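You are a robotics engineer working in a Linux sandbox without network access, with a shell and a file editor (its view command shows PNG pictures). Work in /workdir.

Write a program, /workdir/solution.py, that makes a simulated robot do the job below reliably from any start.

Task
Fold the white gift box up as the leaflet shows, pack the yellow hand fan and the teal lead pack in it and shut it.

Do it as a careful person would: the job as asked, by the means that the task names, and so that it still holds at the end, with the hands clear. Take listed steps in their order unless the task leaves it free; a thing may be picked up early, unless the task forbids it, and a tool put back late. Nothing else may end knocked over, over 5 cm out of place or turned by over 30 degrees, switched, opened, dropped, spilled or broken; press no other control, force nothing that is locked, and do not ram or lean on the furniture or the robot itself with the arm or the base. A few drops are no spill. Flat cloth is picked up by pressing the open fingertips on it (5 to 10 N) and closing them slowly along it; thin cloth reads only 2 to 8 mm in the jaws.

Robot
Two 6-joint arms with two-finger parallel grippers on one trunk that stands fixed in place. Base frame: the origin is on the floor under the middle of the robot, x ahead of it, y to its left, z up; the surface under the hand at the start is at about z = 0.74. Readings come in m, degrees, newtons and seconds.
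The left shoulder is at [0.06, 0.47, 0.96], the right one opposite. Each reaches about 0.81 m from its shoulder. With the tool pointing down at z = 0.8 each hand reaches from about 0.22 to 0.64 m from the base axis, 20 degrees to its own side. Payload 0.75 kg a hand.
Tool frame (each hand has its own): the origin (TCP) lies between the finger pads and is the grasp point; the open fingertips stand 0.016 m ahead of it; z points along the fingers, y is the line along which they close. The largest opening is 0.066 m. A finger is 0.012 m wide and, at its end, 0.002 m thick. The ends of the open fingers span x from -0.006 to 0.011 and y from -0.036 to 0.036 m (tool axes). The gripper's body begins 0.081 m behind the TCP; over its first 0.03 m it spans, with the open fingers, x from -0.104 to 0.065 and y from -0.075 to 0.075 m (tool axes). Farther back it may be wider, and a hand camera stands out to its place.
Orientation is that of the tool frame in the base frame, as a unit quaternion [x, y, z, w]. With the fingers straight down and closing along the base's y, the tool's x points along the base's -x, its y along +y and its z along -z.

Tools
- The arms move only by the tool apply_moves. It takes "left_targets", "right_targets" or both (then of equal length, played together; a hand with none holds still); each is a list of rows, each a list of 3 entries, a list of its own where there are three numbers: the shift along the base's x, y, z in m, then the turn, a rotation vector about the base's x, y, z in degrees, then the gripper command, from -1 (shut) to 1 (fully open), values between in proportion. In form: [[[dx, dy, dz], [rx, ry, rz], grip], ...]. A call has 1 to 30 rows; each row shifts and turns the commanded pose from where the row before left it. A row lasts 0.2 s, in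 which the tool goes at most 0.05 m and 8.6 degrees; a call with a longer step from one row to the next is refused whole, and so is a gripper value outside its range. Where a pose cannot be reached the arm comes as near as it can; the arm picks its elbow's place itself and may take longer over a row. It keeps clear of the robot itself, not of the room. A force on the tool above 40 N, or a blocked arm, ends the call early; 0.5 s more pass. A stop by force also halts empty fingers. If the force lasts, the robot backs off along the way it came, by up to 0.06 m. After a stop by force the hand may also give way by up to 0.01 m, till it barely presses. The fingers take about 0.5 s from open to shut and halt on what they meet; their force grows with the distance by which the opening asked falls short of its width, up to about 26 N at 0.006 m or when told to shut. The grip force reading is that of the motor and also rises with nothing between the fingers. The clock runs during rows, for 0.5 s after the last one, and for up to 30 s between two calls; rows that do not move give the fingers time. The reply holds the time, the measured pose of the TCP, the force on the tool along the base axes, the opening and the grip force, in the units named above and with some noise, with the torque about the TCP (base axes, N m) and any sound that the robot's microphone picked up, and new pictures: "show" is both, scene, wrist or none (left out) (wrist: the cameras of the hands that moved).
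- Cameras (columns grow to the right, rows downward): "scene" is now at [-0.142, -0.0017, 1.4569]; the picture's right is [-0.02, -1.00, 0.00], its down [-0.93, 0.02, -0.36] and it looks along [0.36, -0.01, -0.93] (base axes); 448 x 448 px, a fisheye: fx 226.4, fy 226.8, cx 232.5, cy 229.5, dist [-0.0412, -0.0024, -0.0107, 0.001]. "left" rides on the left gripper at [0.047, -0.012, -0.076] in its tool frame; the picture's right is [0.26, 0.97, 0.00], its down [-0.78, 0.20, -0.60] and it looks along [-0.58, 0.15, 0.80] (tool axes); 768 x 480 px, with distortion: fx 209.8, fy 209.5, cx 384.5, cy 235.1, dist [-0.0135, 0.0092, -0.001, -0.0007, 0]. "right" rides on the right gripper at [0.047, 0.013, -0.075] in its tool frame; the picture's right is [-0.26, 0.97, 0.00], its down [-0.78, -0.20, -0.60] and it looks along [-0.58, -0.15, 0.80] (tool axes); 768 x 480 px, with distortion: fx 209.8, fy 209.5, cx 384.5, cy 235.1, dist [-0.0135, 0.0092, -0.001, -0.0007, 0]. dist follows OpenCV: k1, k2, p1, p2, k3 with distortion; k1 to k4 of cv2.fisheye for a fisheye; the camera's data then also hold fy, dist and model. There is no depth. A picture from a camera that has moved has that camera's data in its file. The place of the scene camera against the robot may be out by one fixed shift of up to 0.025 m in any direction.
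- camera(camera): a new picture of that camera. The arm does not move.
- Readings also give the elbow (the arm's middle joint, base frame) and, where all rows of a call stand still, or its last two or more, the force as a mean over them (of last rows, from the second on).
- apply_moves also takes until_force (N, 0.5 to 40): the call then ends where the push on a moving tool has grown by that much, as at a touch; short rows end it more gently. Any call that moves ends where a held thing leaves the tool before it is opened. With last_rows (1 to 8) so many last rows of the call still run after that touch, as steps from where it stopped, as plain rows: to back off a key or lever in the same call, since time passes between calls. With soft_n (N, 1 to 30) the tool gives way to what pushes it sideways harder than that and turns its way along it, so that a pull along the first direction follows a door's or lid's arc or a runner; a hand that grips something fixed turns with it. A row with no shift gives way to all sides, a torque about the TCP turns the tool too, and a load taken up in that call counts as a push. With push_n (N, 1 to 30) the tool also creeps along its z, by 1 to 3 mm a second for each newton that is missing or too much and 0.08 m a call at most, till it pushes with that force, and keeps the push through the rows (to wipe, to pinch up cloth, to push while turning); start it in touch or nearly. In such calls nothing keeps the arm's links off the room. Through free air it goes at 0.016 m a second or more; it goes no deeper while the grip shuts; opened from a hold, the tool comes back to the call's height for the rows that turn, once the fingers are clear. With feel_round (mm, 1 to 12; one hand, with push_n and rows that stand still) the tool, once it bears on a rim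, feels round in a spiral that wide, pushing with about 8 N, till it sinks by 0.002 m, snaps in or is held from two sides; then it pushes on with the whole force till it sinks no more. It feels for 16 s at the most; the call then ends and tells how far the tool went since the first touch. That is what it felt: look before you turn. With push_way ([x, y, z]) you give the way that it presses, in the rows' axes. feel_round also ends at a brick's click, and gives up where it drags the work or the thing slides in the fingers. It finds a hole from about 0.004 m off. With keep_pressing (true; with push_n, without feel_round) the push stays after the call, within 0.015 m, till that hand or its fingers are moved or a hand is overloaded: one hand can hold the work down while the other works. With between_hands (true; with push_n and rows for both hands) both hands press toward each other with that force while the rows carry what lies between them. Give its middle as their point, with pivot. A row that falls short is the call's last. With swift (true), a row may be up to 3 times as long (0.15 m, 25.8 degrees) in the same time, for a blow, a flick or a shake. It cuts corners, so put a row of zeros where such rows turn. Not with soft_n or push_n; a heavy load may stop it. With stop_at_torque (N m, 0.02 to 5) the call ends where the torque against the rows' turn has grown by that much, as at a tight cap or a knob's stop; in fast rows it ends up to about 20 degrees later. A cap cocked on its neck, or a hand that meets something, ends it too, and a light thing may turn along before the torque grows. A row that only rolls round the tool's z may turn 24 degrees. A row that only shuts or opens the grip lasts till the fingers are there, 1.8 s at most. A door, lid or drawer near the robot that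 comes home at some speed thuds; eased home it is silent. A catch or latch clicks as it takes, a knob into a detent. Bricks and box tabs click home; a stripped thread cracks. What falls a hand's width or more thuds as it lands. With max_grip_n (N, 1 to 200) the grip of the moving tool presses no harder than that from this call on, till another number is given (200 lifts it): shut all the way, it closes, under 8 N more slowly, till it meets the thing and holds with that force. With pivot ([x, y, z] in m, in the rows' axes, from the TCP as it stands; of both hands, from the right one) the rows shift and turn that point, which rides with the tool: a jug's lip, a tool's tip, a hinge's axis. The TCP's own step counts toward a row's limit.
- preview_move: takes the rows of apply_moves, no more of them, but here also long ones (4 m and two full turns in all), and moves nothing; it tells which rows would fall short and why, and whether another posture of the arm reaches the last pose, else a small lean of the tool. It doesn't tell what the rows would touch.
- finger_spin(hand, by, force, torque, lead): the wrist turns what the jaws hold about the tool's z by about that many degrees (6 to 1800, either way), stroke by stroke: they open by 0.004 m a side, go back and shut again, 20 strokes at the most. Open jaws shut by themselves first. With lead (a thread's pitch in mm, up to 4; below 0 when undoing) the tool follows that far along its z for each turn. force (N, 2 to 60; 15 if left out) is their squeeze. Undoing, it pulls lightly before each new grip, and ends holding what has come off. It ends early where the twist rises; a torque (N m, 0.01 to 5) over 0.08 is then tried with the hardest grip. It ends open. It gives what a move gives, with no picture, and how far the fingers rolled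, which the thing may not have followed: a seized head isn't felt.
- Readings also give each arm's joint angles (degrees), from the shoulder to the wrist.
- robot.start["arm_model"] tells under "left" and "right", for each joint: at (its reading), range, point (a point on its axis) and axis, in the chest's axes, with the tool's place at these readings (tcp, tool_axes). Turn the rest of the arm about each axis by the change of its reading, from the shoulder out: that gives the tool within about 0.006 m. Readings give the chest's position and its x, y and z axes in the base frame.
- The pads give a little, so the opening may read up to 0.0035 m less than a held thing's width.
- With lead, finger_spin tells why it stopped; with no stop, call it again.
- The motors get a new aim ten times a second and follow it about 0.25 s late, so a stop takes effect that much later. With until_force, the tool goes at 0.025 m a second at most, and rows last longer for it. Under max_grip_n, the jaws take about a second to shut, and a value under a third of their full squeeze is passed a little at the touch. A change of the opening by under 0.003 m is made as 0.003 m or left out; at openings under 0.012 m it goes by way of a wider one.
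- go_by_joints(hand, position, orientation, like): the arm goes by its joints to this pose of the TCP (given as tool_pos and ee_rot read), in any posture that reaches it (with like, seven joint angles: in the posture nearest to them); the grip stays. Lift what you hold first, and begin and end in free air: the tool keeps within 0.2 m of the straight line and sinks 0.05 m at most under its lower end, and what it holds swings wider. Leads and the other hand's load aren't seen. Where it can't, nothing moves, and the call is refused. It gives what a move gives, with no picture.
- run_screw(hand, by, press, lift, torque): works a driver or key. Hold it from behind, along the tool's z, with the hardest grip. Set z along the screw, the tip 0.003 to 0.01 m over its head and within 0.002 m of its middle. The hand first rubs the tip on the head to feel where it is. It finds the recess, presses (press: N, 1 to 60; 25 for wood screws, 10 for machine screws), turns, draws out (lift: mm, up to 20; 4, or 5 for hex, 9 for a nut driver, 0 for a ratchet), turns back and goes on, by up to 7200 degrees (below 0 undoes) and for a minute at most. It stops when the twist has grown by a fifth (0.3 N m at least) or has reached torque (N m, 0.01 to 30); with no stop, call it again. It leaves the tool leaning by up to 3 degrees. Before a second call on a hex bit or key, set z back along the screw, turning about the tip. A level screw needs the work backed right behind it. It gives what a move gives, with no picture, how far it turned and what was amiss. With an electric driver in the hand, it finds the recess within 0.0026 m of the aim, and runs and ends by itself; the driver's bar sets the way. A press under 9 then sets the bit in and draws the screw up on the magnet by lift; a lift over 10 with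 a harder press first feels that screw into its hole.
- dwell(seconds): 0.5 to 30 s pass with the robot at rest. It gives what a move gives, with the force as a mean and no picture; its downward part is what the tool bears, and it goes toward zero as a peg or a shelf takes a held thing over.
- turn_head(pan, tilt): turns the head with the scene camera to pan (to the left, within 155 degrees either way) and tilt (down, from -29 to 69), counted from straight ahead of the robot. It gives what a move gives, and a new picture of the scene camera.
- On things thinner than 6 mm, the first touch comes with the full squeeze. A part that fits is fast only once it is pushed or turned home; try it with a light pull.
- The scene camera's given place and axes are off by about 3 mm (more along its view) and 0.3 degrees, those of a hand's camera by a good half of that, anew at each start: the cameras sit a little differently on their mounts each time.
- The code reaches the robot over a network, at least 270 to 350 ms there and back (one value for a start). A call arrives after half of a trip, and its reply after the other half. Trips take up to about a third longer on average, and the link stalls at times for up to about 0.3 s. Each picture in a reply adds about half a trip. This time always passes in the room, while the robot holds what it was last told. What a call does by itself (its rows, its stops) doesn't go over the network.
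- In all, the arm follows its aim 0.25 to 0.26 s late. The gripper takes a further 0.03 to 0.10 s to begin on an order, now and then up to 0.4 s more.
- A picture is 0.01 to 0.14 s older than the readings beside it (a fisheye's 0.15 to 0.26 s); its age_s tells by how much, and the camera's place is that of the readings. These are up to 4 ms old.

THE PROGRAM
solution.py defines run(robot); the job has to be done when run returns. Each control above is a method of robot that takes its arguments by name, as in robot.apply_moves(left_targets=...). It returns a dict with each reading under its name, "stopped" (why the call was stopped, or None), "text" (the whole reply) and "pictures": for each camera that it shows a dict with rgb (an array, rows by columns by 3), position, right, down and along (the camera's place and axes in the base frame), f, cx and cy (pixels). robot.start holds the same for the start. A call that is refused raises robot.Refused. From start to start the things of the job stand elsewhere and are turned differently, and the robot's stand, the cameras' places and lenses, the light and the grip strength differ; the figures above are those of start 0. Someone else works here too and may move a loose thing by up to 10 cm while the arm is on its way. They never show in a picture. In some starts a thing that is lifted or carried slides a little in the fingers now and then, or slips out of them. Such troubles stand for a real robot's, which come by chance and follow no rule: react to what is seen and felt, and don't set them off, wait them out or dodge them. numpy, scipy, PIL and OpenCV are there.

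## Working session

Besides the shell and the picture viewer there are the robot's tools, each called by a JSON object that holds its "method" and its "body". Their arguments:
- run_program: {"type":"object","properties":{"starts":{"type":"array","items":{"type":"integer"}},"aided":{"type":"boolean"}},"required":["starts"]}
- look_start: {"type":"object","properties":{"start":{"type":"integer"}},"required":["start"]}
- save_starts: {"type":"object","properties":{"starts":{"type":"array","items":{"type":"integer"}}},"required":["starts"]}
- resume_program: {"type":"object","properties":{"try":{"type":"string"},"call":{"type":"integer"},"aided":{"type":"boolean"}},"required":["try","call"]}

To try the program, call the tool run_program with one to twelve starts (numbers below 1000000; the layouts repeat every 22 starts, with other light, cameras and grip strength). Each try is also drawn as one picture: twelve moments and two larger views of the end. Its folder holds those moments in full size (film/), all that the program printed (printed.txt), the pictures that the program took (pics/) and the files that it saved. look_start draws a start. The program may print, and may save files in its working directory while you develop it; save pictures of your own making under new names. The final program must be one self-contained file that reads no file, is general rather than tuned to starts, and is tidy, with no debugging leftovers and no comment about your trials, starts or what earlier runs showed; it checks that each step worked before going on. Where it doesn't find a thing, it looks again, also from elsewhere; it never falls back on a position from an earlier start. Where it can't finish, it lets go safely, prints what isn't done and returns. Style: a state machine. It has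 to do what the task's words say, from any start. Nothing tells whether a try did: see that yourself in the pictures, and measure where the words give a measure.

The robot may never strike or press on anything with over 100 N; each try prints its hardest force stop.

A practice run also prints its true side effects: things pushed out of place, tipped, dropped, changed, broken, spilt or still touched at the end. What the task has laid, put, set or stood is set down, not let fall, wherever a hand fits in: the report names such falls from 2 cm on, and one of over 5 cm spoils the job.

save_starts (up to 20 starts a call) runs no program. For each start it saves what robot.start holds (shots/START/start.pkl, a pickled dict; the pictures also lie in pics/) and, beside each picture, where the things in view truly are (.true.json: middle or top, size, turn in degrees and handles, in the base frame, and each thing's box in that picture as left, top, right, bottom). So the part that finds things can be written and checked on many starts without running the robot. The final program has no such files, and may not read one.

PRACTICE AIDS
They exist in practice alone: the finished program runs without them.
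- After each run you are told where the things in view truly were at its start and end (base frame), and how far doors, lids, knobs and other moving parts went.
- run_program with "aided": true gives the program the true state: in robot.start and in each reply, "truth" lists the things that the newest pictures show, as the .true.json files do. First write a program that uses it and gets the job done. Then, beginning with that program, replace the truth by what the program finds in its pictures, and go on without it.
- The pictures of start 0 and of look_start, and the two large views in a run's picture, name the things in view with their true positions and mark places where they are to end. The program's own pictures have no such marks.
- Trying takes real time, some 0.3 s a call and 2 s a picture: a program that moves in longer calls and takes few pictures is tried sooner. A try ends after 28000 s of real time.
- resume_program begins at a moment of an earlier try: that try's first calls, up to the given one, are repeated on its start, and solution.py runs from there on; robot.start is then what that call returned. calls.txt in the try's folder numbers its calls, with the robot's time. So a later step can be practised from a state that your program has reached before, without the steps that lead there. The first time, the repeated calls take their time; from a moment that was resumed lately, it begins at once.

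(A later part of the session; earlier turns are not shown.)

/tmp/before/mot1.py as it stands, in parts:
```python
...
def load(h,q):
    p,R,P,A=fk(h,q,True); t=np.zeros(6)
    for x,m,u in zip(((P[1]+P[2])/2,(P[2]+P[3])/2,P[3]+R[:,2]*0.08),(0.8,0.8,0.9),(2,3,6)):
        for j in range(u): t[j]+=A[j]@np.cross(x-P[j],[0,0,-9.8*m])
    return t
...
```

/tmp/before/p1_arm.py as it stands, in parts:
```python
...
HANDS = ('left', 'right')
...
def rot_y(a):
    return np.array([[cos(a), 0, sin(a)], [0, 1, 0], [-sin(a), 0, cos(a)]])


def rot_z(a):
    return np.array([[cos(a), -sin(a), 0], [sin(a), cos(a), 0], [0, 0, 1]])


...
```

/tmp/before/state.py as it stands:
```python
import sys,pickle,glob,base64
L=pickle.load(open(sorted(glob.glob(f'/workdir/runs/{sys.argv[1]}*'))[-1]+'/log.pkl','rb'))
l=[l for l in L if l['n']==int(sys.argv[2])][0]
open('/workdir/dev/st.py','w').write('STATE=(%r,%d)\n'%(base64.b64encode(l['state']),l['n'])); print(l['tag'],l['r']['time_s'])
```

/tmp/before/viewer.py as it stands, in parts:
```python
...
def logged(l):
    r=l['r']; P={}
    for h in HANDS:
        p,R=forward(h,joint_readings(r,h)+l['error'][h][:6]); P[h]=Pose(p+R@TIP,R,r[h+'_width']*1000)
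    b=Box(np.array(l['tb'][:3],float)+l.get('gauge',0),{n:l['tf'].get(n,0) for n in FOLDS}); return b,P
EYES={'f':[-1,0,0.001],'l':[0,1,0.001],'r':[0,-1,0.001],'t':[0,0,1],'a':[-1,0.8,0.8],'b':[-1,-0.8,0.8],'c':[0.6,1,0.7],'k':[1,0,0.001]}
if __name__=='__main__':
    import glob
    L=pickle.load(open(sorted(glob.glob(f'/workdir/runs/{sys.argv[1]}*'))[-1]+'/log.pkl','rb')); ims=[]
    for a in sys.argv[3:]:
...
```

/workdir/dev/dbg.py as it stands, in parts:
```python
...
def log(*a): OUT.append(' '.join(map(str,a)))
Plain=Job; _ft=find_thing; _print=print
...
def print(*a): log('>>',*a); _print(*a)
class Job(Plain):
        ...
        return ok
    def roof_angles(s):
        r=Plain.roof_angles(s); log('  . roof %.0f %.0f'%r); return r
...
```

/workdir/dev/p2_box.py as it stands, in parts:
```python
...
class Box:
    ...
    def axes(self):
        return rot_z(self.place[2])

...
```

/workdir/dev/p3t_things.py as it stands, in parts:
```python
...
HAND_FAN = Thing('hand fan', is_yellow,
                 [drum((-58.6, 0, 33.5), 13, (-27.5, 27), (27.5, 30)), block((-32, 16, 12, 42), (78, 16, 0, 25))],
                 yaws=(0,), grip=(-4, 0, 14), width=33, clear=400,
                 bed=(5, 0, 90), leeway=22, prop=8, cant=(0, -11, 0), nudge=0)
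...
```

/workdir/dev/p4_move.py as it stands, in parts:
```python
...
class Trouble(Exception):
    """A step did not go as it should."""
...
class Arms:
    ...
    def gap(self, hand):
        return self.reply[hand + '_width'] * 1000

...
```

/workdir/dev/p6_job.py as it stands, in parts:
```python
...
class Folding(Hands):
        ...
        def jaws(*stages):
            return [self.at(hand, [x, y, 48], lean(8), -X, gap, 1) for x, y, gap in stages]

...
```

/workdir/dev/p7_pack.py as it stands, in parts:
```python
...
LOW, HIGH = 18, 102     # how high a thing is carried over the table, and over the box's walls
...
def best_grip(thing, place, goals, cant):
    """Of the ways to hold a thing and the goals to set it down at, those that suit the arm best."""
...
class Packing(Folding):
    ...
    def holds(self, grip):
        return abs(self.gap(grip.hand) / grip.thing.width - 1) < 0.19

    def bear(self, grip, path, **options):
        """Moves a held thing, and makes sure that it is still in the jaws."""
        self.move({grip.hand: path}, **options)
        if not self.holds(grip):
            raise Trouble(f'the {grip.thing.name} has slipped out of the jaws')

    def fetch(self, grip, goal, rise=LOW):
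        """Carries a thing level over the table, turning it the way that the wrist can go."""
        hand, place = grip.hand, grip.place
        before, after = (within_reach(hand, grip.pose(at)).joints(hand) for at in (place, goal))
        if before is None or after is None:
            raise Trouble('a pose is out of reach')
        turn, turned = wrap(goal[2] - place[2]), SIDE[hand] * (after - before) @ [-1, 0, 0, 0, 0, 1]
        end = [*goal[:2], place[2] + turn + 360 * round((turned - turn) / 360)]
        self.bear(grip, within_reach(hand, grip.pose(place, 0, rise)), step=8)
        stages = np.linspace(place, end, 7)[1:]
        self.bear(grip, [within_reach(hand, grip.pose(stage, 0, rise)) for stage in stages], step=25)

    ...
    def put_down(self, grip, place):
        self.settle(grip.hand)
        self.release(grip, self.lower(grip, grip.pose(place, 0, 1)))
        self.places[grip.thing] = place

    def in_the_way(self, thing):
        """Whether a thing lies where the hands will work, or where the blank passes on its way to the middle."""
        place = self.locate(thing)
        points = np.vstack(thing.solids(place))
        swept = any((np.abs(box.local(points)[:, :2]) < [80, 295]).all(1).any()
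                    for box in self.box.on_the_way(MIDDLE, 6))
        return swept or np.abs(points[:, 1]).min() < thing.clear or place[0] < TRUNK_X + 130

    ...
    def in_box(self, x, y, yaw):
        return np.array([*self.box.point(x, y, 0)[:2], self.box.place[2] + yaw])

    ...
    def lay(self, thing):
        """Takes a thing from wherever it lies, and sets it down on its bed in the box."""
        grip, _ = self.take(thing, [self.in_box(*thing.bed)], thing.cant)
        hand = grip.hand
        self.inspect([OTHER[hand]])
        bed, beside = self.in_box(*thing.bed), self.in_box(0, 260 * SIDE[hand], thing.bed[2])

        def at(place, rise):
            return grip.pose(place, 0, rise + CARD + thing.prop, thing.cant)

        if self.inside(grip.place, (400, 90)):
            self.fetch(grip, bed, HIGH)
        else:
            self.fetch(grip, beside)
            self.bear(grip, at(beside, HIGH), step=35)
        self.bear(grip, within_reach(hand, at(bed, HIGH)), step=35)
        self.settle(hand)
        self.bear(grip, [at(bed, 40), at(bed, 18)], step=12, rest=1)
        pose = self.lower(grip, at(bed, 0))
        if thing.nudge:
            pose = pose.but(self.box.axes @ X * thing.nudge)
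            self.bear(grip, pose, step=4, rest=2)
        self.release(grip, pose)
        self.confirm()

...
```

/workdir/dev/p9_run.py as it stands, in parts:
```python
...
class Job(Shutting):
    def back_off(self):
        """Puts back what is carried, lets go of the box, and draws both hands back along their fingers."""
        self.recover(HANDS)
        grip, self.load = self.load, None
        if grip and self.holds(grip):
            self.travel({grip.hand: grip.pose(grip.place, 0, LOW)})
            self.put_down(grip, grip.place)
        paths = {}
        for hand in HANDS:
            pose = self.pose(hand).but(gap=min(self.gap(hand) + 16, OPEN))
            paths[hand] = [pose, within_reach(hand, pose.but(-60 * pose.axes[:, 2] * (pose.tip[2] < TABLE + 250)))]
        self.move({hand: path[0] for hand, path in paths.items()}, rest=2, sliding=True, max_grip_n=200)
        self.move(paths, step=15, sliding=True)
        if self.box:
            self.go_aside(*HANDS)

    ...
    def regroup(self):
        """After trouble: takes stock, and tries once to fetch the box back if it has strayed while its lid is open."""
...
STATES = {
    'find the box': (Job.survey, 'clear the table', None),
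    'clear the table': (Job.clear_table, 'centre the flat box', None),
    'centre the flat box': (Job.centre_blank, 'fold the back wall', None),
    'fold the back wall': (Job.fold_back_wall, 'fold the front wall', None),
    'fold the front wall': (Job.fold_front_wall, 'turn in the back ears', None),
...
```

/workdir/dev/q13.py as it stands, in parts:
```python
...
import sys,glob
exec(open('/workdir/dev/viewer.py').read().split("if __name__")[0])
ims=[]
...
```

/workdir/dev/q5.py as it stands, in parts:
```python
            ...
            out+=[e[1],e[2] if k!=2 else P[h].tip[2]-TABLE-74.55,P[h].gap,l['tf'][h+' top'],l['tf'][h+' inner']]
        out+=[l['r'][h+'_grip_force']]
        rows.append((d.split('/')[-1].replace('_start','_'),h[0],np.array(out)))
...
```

```bash
cd /workdir; n=$(grep -n "== pack the hand fan" runs/098_start222/dbg.txt | head -1 | cut -d: -f1); sed -n "$((n-4)),\$p" runs/098_start222/dbg.txt | cut -c1-170; cat dev/p3t_things.py
```

```text
#229 release<lay r e[-1  0 -2] | pack=(390,54,753,-177,0)
#230 release<lay r e[1 1 3] | 
  insp(197+14642* 196+14643) 234 t532 [387.  -6.   1.] err [-1.8 -0.7 -0.3] lid=-85/-84 lw=96/89 rw=94/81
  . seen lead pack left 0.76 [393.2  49.  180.8] err [-0.7 -0.3]
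== pack the hand fan 237 t541
  . seen hand fan left 0.82 [452.3 444.9 -15. ] err [-0.7  2.6]
#240 take<lay l e[-1  0 -1] | 
  . seen hand fan left 0.73 [453.  444.6 -15.8] err [0.1 2.2]
#242 take<lay l e[0 0 0] w33.6 | 
  insp(97+7239* 98+7240) 243 t551 [387.  -8.   1.] err [-1.6 -2.3 -0.4] lid=-85/-84 lw=94/89 rw=94/81
#244 bear<fetch l e[-1 -1 -2] w33.6 | fan=(446,446,777,-16,6)
#245 bear<fetch l e[ 3  2 -1] w33.3 | fan=(381,262,777,91,7)
#246 bear<lay l e[ 0  2 -5] w33.3 | fan=(378,255,865,85,77)
#247 bear<lay l e[ 1  3 -4] w33.3 | box=(409,-170,10.0,0) fan=(391,-4,866,89,82) pack=(407,-114,753,-169,0)
#248 settle<lay l e[ 2  1 -1] w33.3 | box=(410,-172,10.0,0) fan=(392,-6,869,91,81) pack=(408,-116,753,-169,0)
#249 bear<lay l e[  2 -15  46] w32.9 | fan=(393,-21,833,-45,91) pack=(408,-118,753,-169,0)
#250 bear<lower l e[  3 -18  48] w31.1 | fan=(393,-21,833,-59,91)
#251 release<lay l e[ 0 -4 14] | fan=(390,-30,830,-100,97)
#252 release<lay l e[ 0 -1  1] | fan=(281,-44,765,-166,89)
  insp(68+-4184 245+10323*) 256 t576 [ 412. -177.   10.] err [-3.5 -0.8 -0.6] lid=-84/-84 lw=93/89 rw=84/81
  . seen hand fan left 0.00 None 
  . seen hand fan scene 0.40 [279.4 -37.4 185.4] err [-5.5 10.3]
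  . seen hand fan left 0.00 None 
  . seen hand fan right 0.00 None 
  . seen hand fan scene 0.41 [279.7 -36.9 186.6] err [-5.2 10.8]
  . seen hand fan left 0.19 [296.  -10.4 150.9] err [11.1 37.3]
  . seen hand fan right 0.42 [296.9   2.5 140.3] err [12.  50.2]
  . seen hand fan scene 0.40 [278.7 -37.  186.8] err [-6.2 10.6]
  . seen hand fan left 0.00 None 
  . seen hand fan right 0.01 [215.7 -55.7  16. ] err [-69.3  -8.1]
  . seen hand fan scene 0.40 [278.9 -36.9 186.8] err [-6.1 10.8]
  . seen hand fan left 0.66 [352.8 -78.2 279.5] err [ 67.9 -30.5]
  . seen hand fan right 0.54 [287.3 -34.8 181.5] err [ 2.4 12.8]
  . seen hand fan right 0.31 [282.3 -40.4 173.8] err [-2.7  7.3]
  . seen hand fan right 0.37 [354.6  13.8  58.4] err [69.7 61.5]
  . seen hand fan left 0.42 [284.9 -33.4 186. ] err [-0.  14.3]
  . seen hand fan right 0.42 [356.6 -77.9 303.7] err [ 71.7 -30.2]
  . seen hand fan right 0.45 [286.5 -36.1 181.7] err [ 1.6 11.6]
  . seen hand fan right 0.41 [267.7 -34.6 182.4] err [-17.2  13.1]
#292 take<lay r e[-1  2 -3] | 
  . seen hand fan right 0.22 [328.   21.5  88.2] err [43.  69.1]
  . seen hand fan scene 0.41 [279.7 -36.7 186.2] err [-5.3 11. ]
  . seen hand fan left 0.04 [350.3   5.6  74.2] err [65.4 53.3]
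  . seen hand fan right 0.00 None 
  . seen hand fan scene 0.40 [279.7 -36.9 186.5] err [-5.2 10.7]
  . seen hand fan left 0.20 [294.1 -10.4 154.3] err [ 9.1 37.3]
  . seen hand fan right 0.41 [285.9 -27.5 174.9] err [ 0.9 20.1]
  . seen hand fan scene 0.39 [277.7 -36.6 186.8] err [-7.2 11. ]
  . seen hand fan left 0.00 None 
  . seen hand fan right 0.00 None 
  . seen hand fan scene 0.40 [278.7 -37.3 185.4] err [-6.3 10.3]
  . seen hand fan left 0.66 [352.3 -77.9 278.8] err [ 67.4 -30.2]
  . seen hand fan right 0.56 [286.3 -34.3 182.2] err [ 1.4 13.4]
  . seen hand fan right 0.37 [341.5  19.2  86. ] err [56.6 66.9]
>> Trouble in "pack the hand fan": the hand fan could not be picked up.
#314 back_off<take_stock l e[-1  1  0] r e[ 0 -1  0] | 
#315 back_off<take_stock l e[-1  1 -2] r e[ 0  1 -3] | 
  insp(461+15636* 461+15637) 319 t684 [ 412. -178.    8.] err [-3.  -2.8 -0.6] lid=-85/-84 lw=93/89 rw=85/81
#322 take_wing<regroup r e[ 0  0 -3] w1.0 | box=(410,-174,9.0,0) rw=88
#323 carry<regroup r e[ 0  3 -3] w1.0 | back=90 box=(395,0,1.0,0) fan=(274,20,764,-114,89) lid=-87 pack=(402,57,753,-178,0)
#324 carry<regroup r e[2 0 2] w1.0 | box=(394,3,0.0,1) pack=(401,60,754,-179,1)
#325 carry<regroup r e[-1  0 -4] | rw=82
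#326 travel<confirm | li=94
  insp(200+13851* 200+13852) 328 t703 [397.  -1.  -1.] err [-1.7 -0.4 -0.7] lid=-87/-87 lw=92/89 rw=87/82
== pack the hand fan 328 t703
  . seen hand fan left 0.48 [276.3  27.3 236.3] err [-2.6 10. ]
  . seen hand fan left 0.58 [270.5  22.9 236.5] err [-8.5  5.6]
#333 take<lay l e[-1  2 -2] | 
  . seen hand fan left 0.58 [270.4  26.  234.8] err [-8.5  8.6]
#335 take<lay l e[0 0 0] | 
  . seen hand fan left 0.58 [271.4  25.1 236. ] err [-7.5  7.8]
#337 take<lay l e[-2  0 -1] w27.6 | fan=(276,20,764,-113,89)
  insp(97+6739* 97+6739) 338 t724 [397.  -3.  -1.] err [-1.6 -3.  -0.8] lid=-87/-87 lw=92/89 rw=87/82
#339 bear<fetch l e[ 1  1 -4] w25.2 | box=(396,4,-1.0,0) fan=(277,19,861,-116,100) pack=(404,60,753,-180,0)
>> Trouble in "pack the hand fan": the hand fan has slipped out of the jaws.
  !! 342 None ['heard: thud']
#342 back_off<take_stock l e[0 1 1] r e[0 0 0] | fan=(215,37,775,-107,10) pack=(405,61,753,180,0)
#343 back_off<take_stock l e[ 0  2 -2] r e[-1  1 -3] | fan=(220,36,774,-107,1)
  insp(466+20541* 462+20542) 347 t738 [400.  -0.  -2.] err [-1.  -0.6 -0.9] lid=-87/-87 lw=89/89 rw=83/82
== pack the hand fan 347 t738
  . seen hand fan left 0.75 [226.6  38.3 247.1] err [1.7 5.9]
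  . seen hand fan scene 0.68 [229.2  37.8 250.9] err [4.3 5.5]
  . seen hand fan left 0.00 None 
  . seen hand fan right 0.00 None 
  . seen hand fan left 0.77 [223.8  33.8 253.7] err [-1.1  1.5]
#357 take<lay l e[0 0 0] | 
  . seen hand fan left 1.00 [222.7  33.1 252.2] err [-2.2  0.7]
#359 take<lay l e[-1  1 -1] w35.3 | fan=(218,36,774,-109,1)
  insp(43+2394* 44+2403) 360 t766 [399.  -5.  -2.] err [-1.9 -5.  -0.9] lid=-89/-87 lw=89/89 rw=83/82
  !! 361 stopped in row 4 (left hand): the held thing left the tool; the commanded pose is now the measured one []
>> Trouble in "pack the hand fan": stopped in row 4 (left hand): the held thing left the tool; the commanded pose is now the measured one.
#366 back_off<take_stock l e[ 0 -1  2] r e[0 1 0] | fan=(212,33,774,-112,1)
#367 back_off<take_stock l e[-2  0  1] r e[-1  1 -2] | 
  insp(465+20500 465+20501*) 371 t780 [400.  -1.  -2.] err [-1.1 -1.  -0.8] lid=-87/-87 lw=88/89 rw=83/82
== pack the hand fan 371 t780
  . seen hand fan left 0.79 [220.1  36.5 242.5] err [3.1 7.2]
  . seen hand fan scene 0.58 [221.8  35.  244. ] err [4.8 5.7]
  . seen hand fan left 0.00 None 
  . seen hand fan right 0.00 None 
  . seen hand fan left 0.70 [215.5  31.7 246.5] err [-1.5  2.4]
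#381 take<lay l e[ 0  1 -1] | 
  . seen hand fan left 0.72 [215.8  32.5 246.6] err [-1.2  3.2]
#383 take<lay l e[-1  0  1] | 
  . seen hand fan left 0.95 [215.   31.2 246.3] err [-2.   1.8]
#385 take<lay l e[-1  0  1] w33.6 | fan=(210,35,774,-115,0)
  insp(44+2472* 45+2475) 386 t809 [399.  -5.  -1.] err [-2.  -4.9 -0.6] lid=-91/-87 lw=88/89 rw=83/82
  !! 387 stopped in row 4 (left hand): the held thing left the tool; the commanded pose is now the measured one []
>> Trouble in "pack the hand fan": stopped in row 4 (left hand): the held thing left the tool; the commanded pose is now the measured one.
#392 back_off l e[ 0 -1  2] r e[0 1 0] | fan=(205,37,774,-119,1)
#393 back_off l e[-1  1 -1] r e[ 0  2 -3] | 
>> Not done: pack the hand fan, fold the wings in, swing the lid over, tuck the flap in, press the lid shut.

# ---------------------------------------------------------------- the things to pack
# A thing's frame: origin on the table under its middle, x along it (the fan's toward the end of its handle).

def is_yellow(c, boxed):
    """Colours here are relative to the mat's. In the shade of the box they are dimmer."""
    return (c[..., 0] > 1.7 * c[..., 1]) & (c[..., 2] < 0.88 * c[..., 1]) & (c[..., 1] > (0.4 if boxed else 0.55))


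def is_teal(c, boxed):
    red, blue = c[..., 0] / (c[..., 1] + 0.01) - 1, c[..., 2] / (c[..., 1] + 0.01) - 1
    least_red, least_green = (-0.15, 0.4) if boxed else (0.05, 0.9)
    return (blue > 0.14) & (blue < 0.45) & (blue > 0.5 * red) & (red > least_red) & (c[..., 1] > least_green)


def block(*ends):
    """Corners of a block from its ends, each as x, half width, bottom and top."""
    return np.array([(x, y, z) for x, half, *heights in ends for y in (-half, half) for z in heights], float)


def drum(centre, tilt, *rings):
    """Points round a drum from its rings, each as height along the axis and radius."""
    a = np.arange(0, 360, 20)
    return np.vstack([np.c_[r * cos(a), r * sin(a), np.full(len(a), h)] for h, r in rings]) @ rot_y(tilt).T + centre


@dataclass(eq=False)
class Thing:
    name: str
    colour: Callable
    parts: list     # convex solids
    yaws: tuple     # turns after which it looks the same
    grip: tuple     # where the fingertips go
    width: float    # across the jaws
    clear: float    # how far from the middle of the table it is out of the way
    bed: tuple      # its place in the box: x, y, yaw
    leeway: float   # how far from that it may lie
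    prop: float     # how high over the floor it is let go
    cant: tuple     # how it is tipped then
    nudge: float    # how far it is pushed toward the back wall, to leave room for the flap

    def solids(self, place, boxed=False):
        origin = [place[0], place[1], TABLE + boxed * (CARD + self.prop)]
        return [part @ rot_z(place[2]).T + origin for part in self.parts]

    def turn(self, start, end):
        """The least turn that makes the thing at one place look as it does at the other."""
        return wrap((end[2] - start[2]) * len(self.yaws)) / len(self.yaws)


# The pack lies across the box, and the handle of the head-heavy fan rests on it.
LEAD_PACK = Thing('lead pack', is_teal, [block((-45, 12, 0, 22), (45, 12, 0, 22))],
                  yaws=(0, 180), grip=(0, 0, 7), width=23, clear=320,
                  bed=(1, 56, 180), leeway=33, prop=3, cant=(-14, 0, 0), nudge=10)
HAND_FAN = Thing('hand fan', is_yellow,
                 [drum((-58.6, 0, 33.5), 13, (-27.5, 27), (27.5, 30)), block((-32, 16, 12, 42), (78, 16, 0, 25))],
                 yaws=(0,), grip=(-4, 0, 14), width=33, clear=400,
                 bed=(5, 0, 90), leeway=22, prop=8, cant=(0, -11, 0), nudge=0)
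THINGS = (LEAD_PACK, HAND_FAN)
TABLE_XS, TABLE_YS = np.arange(170, 660, 3.0), np.arange(-660, 660, 3.0)


def outline_sum(solids, view, evidence):
    """The sum of the evidence within the outline of the solids, and the outline's area, in pixels."""
    hulls = [view.pixels(solid) for solid in solids]
    corner = np.floor(np.vstack(hulls).min(0)) - 1
    size = np.clip(np.ceil(np.vstack(hulls).max(0)) + 2 - corner, 1, 600).astype(int)
    zoom = int(np.clip(240 // size.max(), 1, 6))
    mask = np.zeros(size[::-1] * zoom, np.uint8)
    for hull in hulls:
        points = np.clip(((hull - corner + 0.5) * zoom - 0.5) * 16, -20000, 20000).astype(np.int32)
        cv2.fillConvexPoly(mask, cv2.convexHull(points), 1, shift=4)
    mask = cv2.resize(mask.astype(np.float32), tuple(size), interpolation=cv2.INTER_AREA)
    window = cv2.warpAffine(evidence, np.c_[np.eye(2), -corner], tuple(size), flags=cv2.INTER_NEAREST)
    return float((mask * window).sum()), float(mask.sum())


def climb(score, place):
    """Shifts and turns a place, in ever smaller steps, for as long as its score grows."""
    best = score(place)
    for size in (12, 6, 3, 1.5, 0.7):
        for _ in range(10):
            swings = [[-sin(place[2]), cos(place[2]), turn] for turn in (1, -1)]
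            steps = np.vstack([rot_z(place[2]).T * [1, 1, 0.8], swings]) * size
            tries = place + np.vstack([steps, -steps])
            scores = list(map(score, tries))
            if max(scores) <= best:
                break
            best, place = max(scores), tries[int(np.argmax(scores))]
    return place


def find_thing(thing, view, near=None, boxed=False):
    """How well a picture shows a thing (up to 1), and its place (x, y, yaw), sought anywhere or round `near`."""
    coloured = thing.colour(view.rgb / view.mat, boxed).astype(np.float32)
    evidence = np.where(coloured, 1, -1.0 * is_mat(view.rgb)).astype(np.float32)
    x, y = np.meshgrid(TABLE_XS, TABLE_YS, indexing='ij')
    pixels = np.clip(view.pixels(np.stack([x, y, np.full_like(x, TABLE + 20)], -1)), -50, 2000).astype(np.float32)
    blob = cv2.remap(coloured, pixels[..., 0], pixels[..., 1], cv2.INTER_NEAREST) > 0
    if near is not None:
        blob &= np.hypot(x - near[0], y - near[1]) < 240
    _, labels = cv2.connectedComponents(cv2.dilate(blob.astype(np.uint8), np.ones((5, 5))))
    sizes = np.bincount(labels[blob], minlength=1)
    if sizes.max() < 40:
        return 0, None

    def score(place):
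        return outline_sum(thing.solids(place, boxed), view, evidence)[0]

    middle = np.c_[x[blob], y[blob]][labels[blob] == sizes.argmax()].mean(0)
    starts = sorted((np.array([*middle, yaw]) for yaw in range(0, 360 // len(thing.yaws), 20)), key=score)
    place = max((climb(score, start) for start in starts[-5:]), key=score)
    if place[0] > TABLE_XS[-1]:
        return 0, None
    solids = thing.solids(place, boxed)
    within, area = outline_sum(solids, view, coloured)
    spilt = outline_sum([1.5 * solid - 0.5 * solid.mean(0) for solid in solids], view, coloured)[0] - within
    return (score(place) - spilt) / (area + 1), place
```

View /workdir/runs/098_start222/film.png

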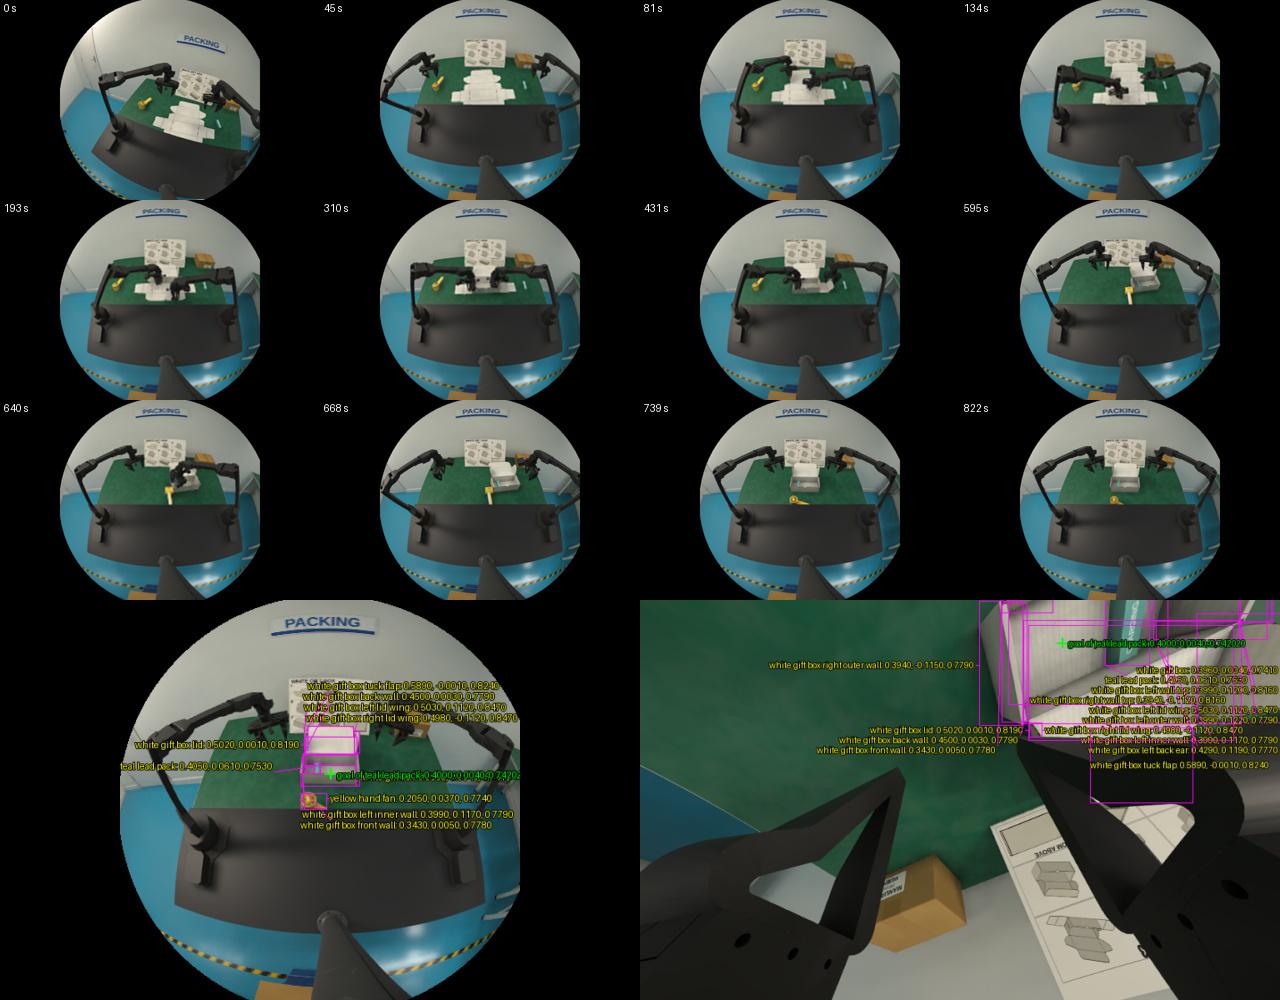

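```bash
cd /workdir; cat dev/viewer.py | head -40; cat > dev/q20.py <<'P'
"""fan in the jaws"""
import sys,glob
exec(open('/workdir/dev/viewer.py').read().split("if __name__")[0])
np.set_printoptions(precision=1,suppress=True,linewidth=200)
for d in sorted(sum((glob.glob(f'/workdir/runs/{a}*_start*') for a in sys.argv[1:]),[])):
    try: L=pickle.load(open(d+'/log.pkl','rb'))
    except Exception: continue
    out=[];first=None
    for i,l in enumerate(L):
        f=[v for k,v in l['tt'].items() if 'fan' in k]
        if not f or not l['tag'].startswith('bear'): continue
        f=f[0]
        for h in HANDS:
            w=l['r'][h+'_width']*1000
            if 28<w<40 and l['goal'][h]['gap']==0:
                if first is None:
                    p=logged(L[i-1])[1][h]; g=[v for k,v in L[i-1]['tt'].items() if 'fan' in k][0]
                    rel=rot_z(-g['yaw'])@(p.tip-L[i-1]['gauge']*[1,1,0]-np.array(g['centre'])*1000)
                    first='%s rel %s F%.0f w%.1f'%(h[0],rel.round(),l['r'][h+'_grip_force'],w)
                out.append('%d'%round(f.get('tilt') or 0))
    print(d.split('/')[-1].replace('_start',' '),first,' '.join(out))
P
python3 dev/q20.py 098 097 | cut -c1-120
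```

```text
import os,pickle,sys
D=os.path.dirname(os.path.abspath(__file__))
if 'Pose' not in globals():
    for f in('p1_arm','p2_box','p3_see','p3t_things','p4_move'): exec(open(f'{D}/{f}.py').read())
from scipy.spatial import ConvexHull
def cub(x,y,z): return np.array([[a,b,c] for a in x for b in y for c in z],float)
def parts(gap):
    P={}
    for s in(1,-1):
        P['f%+d'%s]=np.vstack([cub((-3.5,8.5),(0,2),(16,)),cub((-32,32),(5,26),(-50,)),cub((-25,25),(5,22),(-78,))])*[1,s,1]+[0,s*gap/2,0]
    P['rail']=cub((-33,28),(-75,75),(-78,-101)); P['cam']=cub((28,65),(-25,25),(-72,-95)); P['d405']=cub((-104,-33),(-22,22),(-88,-135)); P['body']=cub((-30,30),(-30,30),(-101,-200))
    return P
def hand_solids(pose,hand=None):
    p=pose.tip-pose.axes@TIP; S={k:v@pose.axes.T+p for k,v in parts(pose.gap).items()}
    if hand:
        q=pose.joints(hand,np.array([50,30,90,0,60,0]))
        if q is not None:
            e,w,R,ax=chain(hand,q); c=cub((-25,25),(-25,25),(-25,25)); S['fore']=np.vstack([c+e,c+w])
    return S
def box_solids(box):
    return {n:np.vstack([np.c_[PANELS[n][3],np.full(len(PANELS[n][3]),z)] for z in(-.75,.75)])@R.T+t for n,(R,t) in box.frames().items()}
def dist(A,B):
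    """GJK-like (Frank-Wolfe) distance between convex point sets; 0 when they overlap"""
    x=A.mean(0)-B.mean(0); S=[]
    from scipy.optimize import nnls
    for i in range(30):
        s=A[np.argmin(A@x)]-B[np.argmax(B@x)]
        if x@x-x@s<1e-2*max(np.linalg.norm(x),1e-3): break
        S.append(s); M=np.array(S).T; w,_=nnls(np.vstack([M,np.full(len(S),1e4)]),np.r_[0,0,0,1e4]); x=M@w/w.sum(); S=[a for a,b in zip(S,w) if b>0]
        if x@x<1e-4: return 0.
    return float(np.linalg.norm(x))
def near(A,B,lim=6):
    out=[]
    for a,P in A.items():
        for b,Q in B.items():
            if ((P.min(0)-Q.max(0)>lim)|(Q.min(0)-P.max(0)>lim)).any(): continue
            d=dist(P,Q)
            if d<lim: out.append((a,b,round(d,1)))
    return out
JOINT_MIN = np.array([-175, -104, 14, -175, -105, -175]); JOINT_MAX = np.array([175, 70, 178, 175, 126, 175])
097 206 l rel [ -5.   3. -22.] F26 w33.3 1 1 0 0 0 0 1 12 12 12 12 12 11
097 207 l rel [ -8.  -2. -23.] F33 w33.3 0 0 0 0 0 7 7 18 19 19 18 15 13
097 212 l rel [ -8.   0. -17.] F20 w34.3 2 1 2 2 2 8 7 18 17 17 18 17 15
097 213 l rel [ -8.   1. -22.] F26 w33.3 0 0 0 0 0 0 1 12 11 12 12 12 12
097 214 l rel [ -9.  -3. -21.] F21 w33.5 1 1 1 1 1 1 0 11 11 11 11 11 11
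097 215 l rel [ -6.  -1. -21.] F26 w33.3 0 0 1 1 1 7 7 18 19 18 18 18 15
097 216 l rel [ -9.  -1. -24.] F25 w33.6 0 0 0 0 0 1 2 13 11 14 13 14 13
097 217 l rel [ -5.  -0. -21.] F23 w33.5 1 1 1 1 1 7 6 17 16 17 17 17
097 218 l rel [ -4.   5. -20.] F34 w33.1 1 0 0 0 0 7 15 26 25 23 17 14 11
097 219 l rel [ -8.   2. -21.] F33 w33.1 0 0 0 0 0 1 1 11 12 11 12 12 11
097 220 l rel [ -8.  -1. -22.] F34 w33.2 0 0 1 1 1 1 1 11 11 11 11 12 11
097 221 l rel [ -7.   3. -21.] F33 w33.5 3 4 3 3 3 1 1 11 11 11 12 12 11
098 212 l rel [ -7.   1. -16.] F20 w34.3 2 1 2 2 2 1 1 11 8 11 11 11 11
098 218 l rel [ -6.   5. -21.] F33 w33.1 1 1 0 0 0 7 8 19 19 19 19 19 17
098 220 l rel [ -7.  -0. -23.] F33 w33.4 0 0 0 0 0 1 0 11 11 11 11 11 11
098 222 l rel [ -5.   1. -20.] F20 w33.6 6 7 77 82 91 91
098 223 l rel [-10.  -2. -22.] F21 w33.5 1 1 0 0 0 0 0 12 12 12 12 12 11
098 224 l rel [-10.   4. -20.] F25 w33.4 0 0 0 0 0 0 0 11 9 11 11 11 11
098 225 l rel [ -4.   0. -18.] F33 w33.4 0 1 1 1 1 1 1 11 10 11 11
098 226 l rel [ -9.  -3. -21.] F21 w33.5 0 3 2 1 3 14 14 14 15 15 14
098 227 l rel [ -7.  -2. -22.] F33 w33.3 0 1 1 1 1 7 7 18 18 21 21 18 16
098 228 l rel [ -7.   3. -22.] F30 w33.4 0 1 1 0 1 7 7 18 17 19 19 17 14
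098 229 l rel [ -9.  -0. -23.] F21 w33.6 0 1 0 0 0 0 0 11 10 11 11 11 11
098 230 l rel [ -4.   1. -21.] F31 w33.3 1 0 0 0 0 1 1 11 10 12 11 11 11
```

```bash
cd /workdir; python3 dev/q20.py 07 08 090 091 092 093 > /tmp/fan.txt; wc -l /tmp/fan.txt; awk '{f=0; for(i=1;i<=NF;i++) if($i ~ /^F(1[0-9]|2[0-2])$/) f=1; if(f) print}' /tmp/fan.txt | cut -c1-110; echo; echo big tilts; python3 - <<'P'
for l in open('/tmp/fan.txt'):
    t=l.split(' w')
    if len(t)>1:
        v=[int(x) for x in t[1].split()[1:]]
        if v and max(v)>27: print(l.strip()[:120])
P
```

```text
167 /tmp/fan.txt
072 22 l rel [-10.  -1. -21.] F22 w33.5 0 0 0
072 28 l rel [-10.  -3. -19.] F22 w33.6 0 0 0 7 11 11
072 33 l rel [ -8.  -2. -22.] F20 w33.7 0 0 0 1 0 0
073 33 l rel [ -9.   1. -20.] F21 w33.7 1 11 11
075 22 l rel [ -8.  -1. -22.] F22 w33.5 1 1 1 1 11 11
075 36 l rel [-13.   3. -18.] F20 w33.8 4 3 3 1 11 11
080 58 l rel [ -7.   1. -17.] F21 w34.6 1 1 0 0 1
084 58 l rel [ -6.   2. -17.] F20 w34.2 3 8 8 8 6
087 110 l rel [ -8.  -2. -20.] F20 w33.5 0 0 0 0 0 1 1 12 12 11 11 11 11
087 113 l rel [ -8.  -1. -20.] F22 w33.5 0 0 0 0 0 1 1 12 12 12 12 12 12
087 115 l rel [  5.   0. -24.] F22 w33.5 6 7 6 6 7 7 18 16 17 17 16
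090 110 l rel [ -7.  -1. -20.] F20 w33.5 1 0 1 1 1 6 7 18 18 18 19 17 13
090 113 l rel [ -7.  -3. -18.] F22 w33.5 1 0 0 0 0 7 8 19 19 18 18 18 15
090 115 l rel [ -1.   1. -24.] F22 w33.5 0 1 1 1 1 2 1 11 10 11 12 12 11
090 119 l rel [ -7.  -1. -21.] F22 w33.5 0 0 0 0 0 0 1 11 12 11 11 11 11
090 122 l rel [-13.   2. -20.] F20 w33.5 0 0 0 0 0 1 1 10 11 10 11 11 11
092 136 l rel [-10.   5. -21.] F21 w33.6 1 0 1 1 1 1 1 11 10 11 12 11 11
092 141 l rel [ -8.  -1. -21.] F22 w33.5 1 1 0 0 0 7 7 18 18 18 18 18 14
092 143 l rel [ -3.  -1. -20.] F20 w33.6 0 0 0 0 1 1 1 11 10 11 11 11 11
092 144 l rel [-13.   4. -26.] F22 w33.5 7 7 7 7 7 6 7 18 17 18 18 17 14
093 154 l rel [-10.  -2. -25.] F21 w33.5 7 7 7 7 7 7 7 18 18 18 18 18 17

big tilts
080 61 l rel [ -6.  -1. -20.] F33 w33.3 0 0 0 0 0 1 1 11 27 28 19 19 19 17 15 8 6 7 8 8 8 8
081 72 l rel [-12.  -2. -20.] F33 w33.3 0 0 1 1 1 1 0 11 35 35 40 46 44 33 32
```

```bash
cd /workdir; cat > dev/q21.py <<'P'
"""slides in the jaws: thing's centre relative to the fingertips (tool z), call by call"""
import sys,glob
exec(open('/workdir/dev/viewer.py').read().split("if __name__")[0])
np.set_printoptions(precision=1,suppress=True,linewidth=200)
n=0
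for d in sorted(sum((glob.glob(f'/workdir/runs/{a}*_start*') for a in sys.argv[1:]),[])):
    try: L=pickle.load(open(d+'/log.pkl','rb'))
    except Exception: continue
    for key,h in(('fan','left'),('pack','right')):
        seqs=[];cur=None
        for i,l in enumerate(L):
            f=[v for k,v in l['tt'].items() if key in k]
            if not f or not l['tag'].startswith('bear') or h+'' not in [x for x in HANDS if l['goal'][x]['gap']==0]: 
                if l['tag'].startswith(('release','back_off','take')): cur=None
                continue
            f=f[0]; p=logged(l)[1][h]
            if np.linalg.norm(p.tip-np.array(f['centre'])*1000)>400: continue
            if cur is None:
                q=logged(L[i-1])[1][h]; g=[v for k,v in L[i-1]['tt'].items() if key in k][0]
                cur=[(g['centre'][2]*1000-q.tip[2],g.get('tilt') or 0,q.gap,'')]; seqs.append((l['r'][h+'_grip_force'],cur))
            cur.append((f['centre'][2]*1000-p.tip[2],f.get('tilt') or 0,p.gap,l['r']['stopped']))
        for F,c in seqs:
            n+=1; z=np.array([x[0] for x in c])
            if (z-z[0]).min()<-5 or any(x[3] for x in c): print(d.split('/')[-1].replace('_start',' '),key,'F%.0f'%F,' '.join('%.0f/%.0f%s'%(x[0],x[1],'!'*bool(x[3])) for x in c))
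print(n,'carries')
P
python3 dev/q21.py 087 090 091 092 093 097 098 | cut -c1-140
```

```text
087 111 fan F33 26/7 25/8 19/14 17/25 18/26 18/22 19/18 19/13 19/11
087 111 pack F32 5/0 4/0 2/0 1/13 -0/13 -3/13 -3/14 -4/14
097 218 fan F33 26/7 26/7 19/15 20/26 20/25 20/23 20/17 21/14 20/11
098 222 fan F20 20/0 7/6 6/7 5/77 5/82 5/91 10/91
098 222 fan F17 13/1 -18/1!
098 222 fan F16 11/0 -15/1!
098 226 fan F21 21/0 21/0 4/3 4/2
312 carries
```

```bash
cd /workdir; cat dev/state.py; cat dev/p5_hands.py | sed -n 1,110p; grep -n "def pixels" -A22 dev/p3_see.py | head -50
```

```text
import sys,pickle,glob,base64
S={}
for run,n in zip(sys.argv[1].split(','),sys.argv[2].split(',')):
    L=pickle.load(open(sorted(glob.glob(f'/workdir/runs/{run}*'))[-1]+'/log.pkl','rb'))
    l=[l for l in L if l['n']==int(n)][0]; S[l['r']['time_s']]=(base64.b64encode(l['state']),l['n']); print(l['tag'],l['r']['time_s'])
open('/workdir/dev/st.py','w').write('STATE=%r\n'%S)

# ---------------------------------------------------------------- working at the box
# Places and directions are given in the box's frame for the left hand, and mirrored for the right.

X, Y = np.array([1.0, 0.0, 0.0]), np.array([0.0, 1.0, 0.0])
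OPEN = 66.0
CAMERAS = ('scene',) + HANDS


def lean(inward=0, ahead=0):
    """The way the fingers point: down, but turned toward the other hand and toward the lid."""
    return rot_x(-inward) @ rot_y(-ahead) @ -UP


def arc(hinge, out, angle, radius):
    """The point at that radius on a panel that lay along `out` and has been folded up by angle."""
    return hinge + (out * cos(angle) + UP * sin(angle)) * radius


def lookout(hand, x, y, height, spin=45, inward=0, ahead=0):
    """A pose in the base frame from which a hand's camera looks at the table."""
    s = SIDE[hand]
    return Pose([x, y, TABLE + height], rot_x(-s * inward) @ rot_y(-ahead) @ rot_z(-s * spin) @ tool_axes(-UP, Y), OPEN)


def stretched(hand, pose):
    q = pose.joints(hand)
    return q is None or q[2] < 34 or q[1] > 66


def within_reach(hand, pose, least=0, about=None):
    """The pose with the hand leaning back toward the shoulder as far as the arm needs, freely or about one axis."""
    axis = unit(np.cross(UP, shoulder(hand) - pose.tip))
    axis = axis if about is None else about * np.sign(about @ axis)
    poses = [pose.but(axes=to_matrix(axis * angle) @ pose.axes) for angle in range(least, 36)]
    return next((near for near in poses if not stretched(hand, near)), poses[-1])


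class Hands(Arms):
    """Poses, small moves and looks at the box."""

    def __init__(self, robot):
        super().__init__(robot)
        self.box = None         # the box as it was last seen or felt
        self.plan = None        # the box as the step in hand is to leave it
        self.latched = set()    # folds that no longer move

    @property
    def headroom(self):
        return 175.0 if self.box and self.box.folds['back'] > 45 else 120.0

    def mirror(self, hand):
        return self.box.axes * [1, SIDE[hand], 1]

    def local(self, hand, point):
        return self.box.local(point) * [1, SIDE[hand], 1]

    def at(self, hand, point, along=-UP, closing=Y, gap=0, finger=0, force=(0, 0, 0), frame=None):
        """A pose with the point between the fingertips, or at the one on the side `finger` (1 or -1) of closing."""
        R, origin = frame or (self.box.axes, self.box.point(0, 0, 0))
        M = R * [1, SIDE[hand], 1]
        axes = tool_axes(M @ along, M @ closing * SIDE[hand])
        tip = origin + M @ point - axes[:, 1] * SIDE[hand] * finger * gap / 2
        return Pose(tip, axes, gap, self.mirror(hand) @ force)

    def overhead(self, hand, pose):
        """The pose raised over everything on the table, and drawn in as far as the arm needs."""
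        pose = pose.but(tip=[*pose.tip[:2], max(pose.tip[2], TABLE + self.headroom)], force=(0, 0, 0))
        nearer = (pose.but(unit(shoulder(hand) - pose.tip) * [mm, mm, 0]) for mm in range(0, 300, 8))
        return next((near for near in nearer if not stretched(hand, near)), pose)

    def travel(self, goals):
        """Takes each hand up, across by its joints, and down to its goal."""
        paths = {}
        for hand, goal in goals.items():
            ends = [self.overhead(hand, pose) for pose in (self.goal[hand], goal)]
            a, b = (pose.joints(hand) for pose in ends)
            if a is None or b is None:
                raise Trouble('a pose is out of reach')
            across = [forward(hand, q) for q in np.linspace(a, b, 5)[1:]]
            paths[hand] = [ends[0], *(self.overhead(hand, Pose(p + R @ TIP, R, goal.gap)) for p, R in across), goal]
        self.move(paths, step=45, turn=8.3)
        self.settle(*goals)

    def go_aside(self, *hands):
        """Takes hands out of each other's way, to where their cameras see the box."""
        def aside(hand):
            x, y, _ = self.box.place
            frame = np.eye(3), np.array([x, y if y * SIDE[hand] > 0 else 0, TABLE])
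            return self.at(hand, [10, 200, self.headroom + 20], lean(10), Y - 0.15 * X, OPEN, frame=frame)

        self.travel({hand: aside(hand) for hand in hands})

    def hold(self, hand, pose, brace=(0, 0, 0)):
        """Presses the box on the table with the shut fingertips; brace is a side force against the other hand's."""
        self.travel({hand: pose.but(8 * UP)})
        self.move({hand: [pose, pose.but(force=-13 * UP), pose.but(force=self.mirror(hand) @ brace - 13 * UP)]}, step=4)

    def pin(self, hand, pose, brace=(0, 0, 0)):
        """Holds the box down, and has the other hand's camera make sure that it is still where it was."""
        place = self.box.place.copy()
        self.hold(hand, pose, brace)
        self.inspect([OTHER[hand]])
        if np.linalg.norm(self.box.place - place) > 15:
            raise Trouble('the box has moved')

    def let_go(self, hand):
        """Lifts a hand that holds the box down and takes it aside."""
        pose = self.stance(hand)
        self.move({hand: [pose, pose.but(15 * UP), self.overhead(hand, pose)]})
40:    def pixels(self, points):
41-        return self.through_lens((np.asarray(points) - self.at) @ self.axes)
42-
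43-    def through_lens(self, q):
44-        d = self.lens['dist']
45-        if self.lens['model'] == 'fisheye':
46-            r = np.hypot(q[..., 0], q[..., 1]) + 1e-9
47-            angle = np.arctan2(r, q[..., 2])
48-            k = angle * np.polyval([d[3], d[2], d[1], d[0], 1], angle ** 2) / r
49-            x, y = q[..., 0] * k, q[..., 1] * k
50-        else:
51-            depth = np.maximum(q[..., 2], 0.01)
52-            a, b = q[..., 0] / depth, q[..., 1] / depth
53-            r2 = np.minimum(a * a + b * b, 9)
54-            k = np.polyval([d[4], d[1], d[0], 1], r2)
55-            x = a * k + 2 * d[2] * a * b + d[3] * (r2 + 2 * a * a)
56-            y = b * k + d[2] * (r2 + 2 * b * b) + 2 * d[3] * a * b
57-        return np.stack([self.lens['cx'] + self.lens['f'] * x, self.lens['cy'] + self.lens['fy'] * y], -1)
58-
59-    def colours(self, pixels):
60-        pixels = np.clip(pixels, -50, 2000).astype(np.float32)
61-        return cv2.remap(self.rgb, pixels[..., 0], pixels[..., 1], cv2.INTER_LINEAR)
62-
```

```bash
cd /workdir; python3 - <<'P'
p='dev/p7_pack.py'; s=open(p).read()
s=s.replace('''    def fetch(self, grip, goal, rise=LOW):''','''    def dangles(self, grip):
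        """Whether the hand's camera shows that a thing has swung down between the jaws."""
        def score(swing):
            R = pose.axes @ rot_y(swing) @ level.axes.T
            solids = [(solid - level.tip) @ R.T + pose.tip for solid in grip.thing.solids(grip.place)]
            return outline_sum(solids, view, evidence)[0]

        view, pose, level = self.view(grip.hand), self.pose(grip.hand), grip.pose(grip.place)
        evidence = np.where(grip.thing.colour(view.rgb / view.mat, True), 1, -1).astype(np.float32)
        return abs(max(range(-80, 81, 20), key=score)) > 30

    def fetch(self, grip, goal, rise=LOW):''')
s=s.replace('''    def in_the_way(self, thing):''','''    def trail_down(self, grip, place):
        """Puts a dangling thing down by trailing its heavy end along the table, which swings it level."""
        start = place - 80 * rot_z(place[2]) @ X
        self.bear(grip, [grip.pose(start, 0, HIGH), grip.pose(start, 0, 80), grip.pose(place, 0, LOW)], step=12)
        self.put_down(grip, place)

    def in_the_way(self, thing):''')
s=s.replace('''            self.bear(grip, at(beside, HIGH), step=35)
''','''            self.bear(grip, at(beside, HIGH), step=35, rest=2)
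            if self.dangles(grip):
                self.trail_down(grip, beside)
                raise Trouble(f'the {thing.name} has swung down in the jaws')
''')
open(p,'w').write(s)
p='dev/p9_run.py'; s=open(p).read()
s=s.replace("if grip and self.holds(grip):","if grip and self.gap(grip.hand) > 5:")
open(p,'w').write(s)
p='dev/dbg.py'; s=open(p).read()
s=s.replace('''    def roof_angles(s):''','''    def dangles(s,grip):
        global outline_sum
        o=outline_sum; S=[]
        def outline_sum(*a): r=o(*a); S.append(round(r[0]/100)); return r
        try: r=Plain.dangles(s,grip)
        finally: outline_sum=o
        log('  . dangles',grip.thing.name,s.n,r,S); return r
    def roof_angles(s):''')
open(p,'w').write(s)
P
cat > dev/b30.py <<'P'
def body(m):
    def go(job):
        grip,_=best_grip(HAND_FAN,np.array([453,444.6,-15.8]),[job.in_box(*HAND_FAN.bed)],HAND_FAN.cant)
        job.load=grip; beside=job.in_box(0,260,90)
        if job.dangles(grip):
            job.trail_down(grip,beside); job.regroup()
        return 'pack the hand fan'
    STATES['find the box']=(go,None,None)
    STATES['pack the hand fan']=(STATES['pack the hand fan'][0],None,None)
P
./mr b30 098_start222 246
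```

```text
bear<lay 559.1
```

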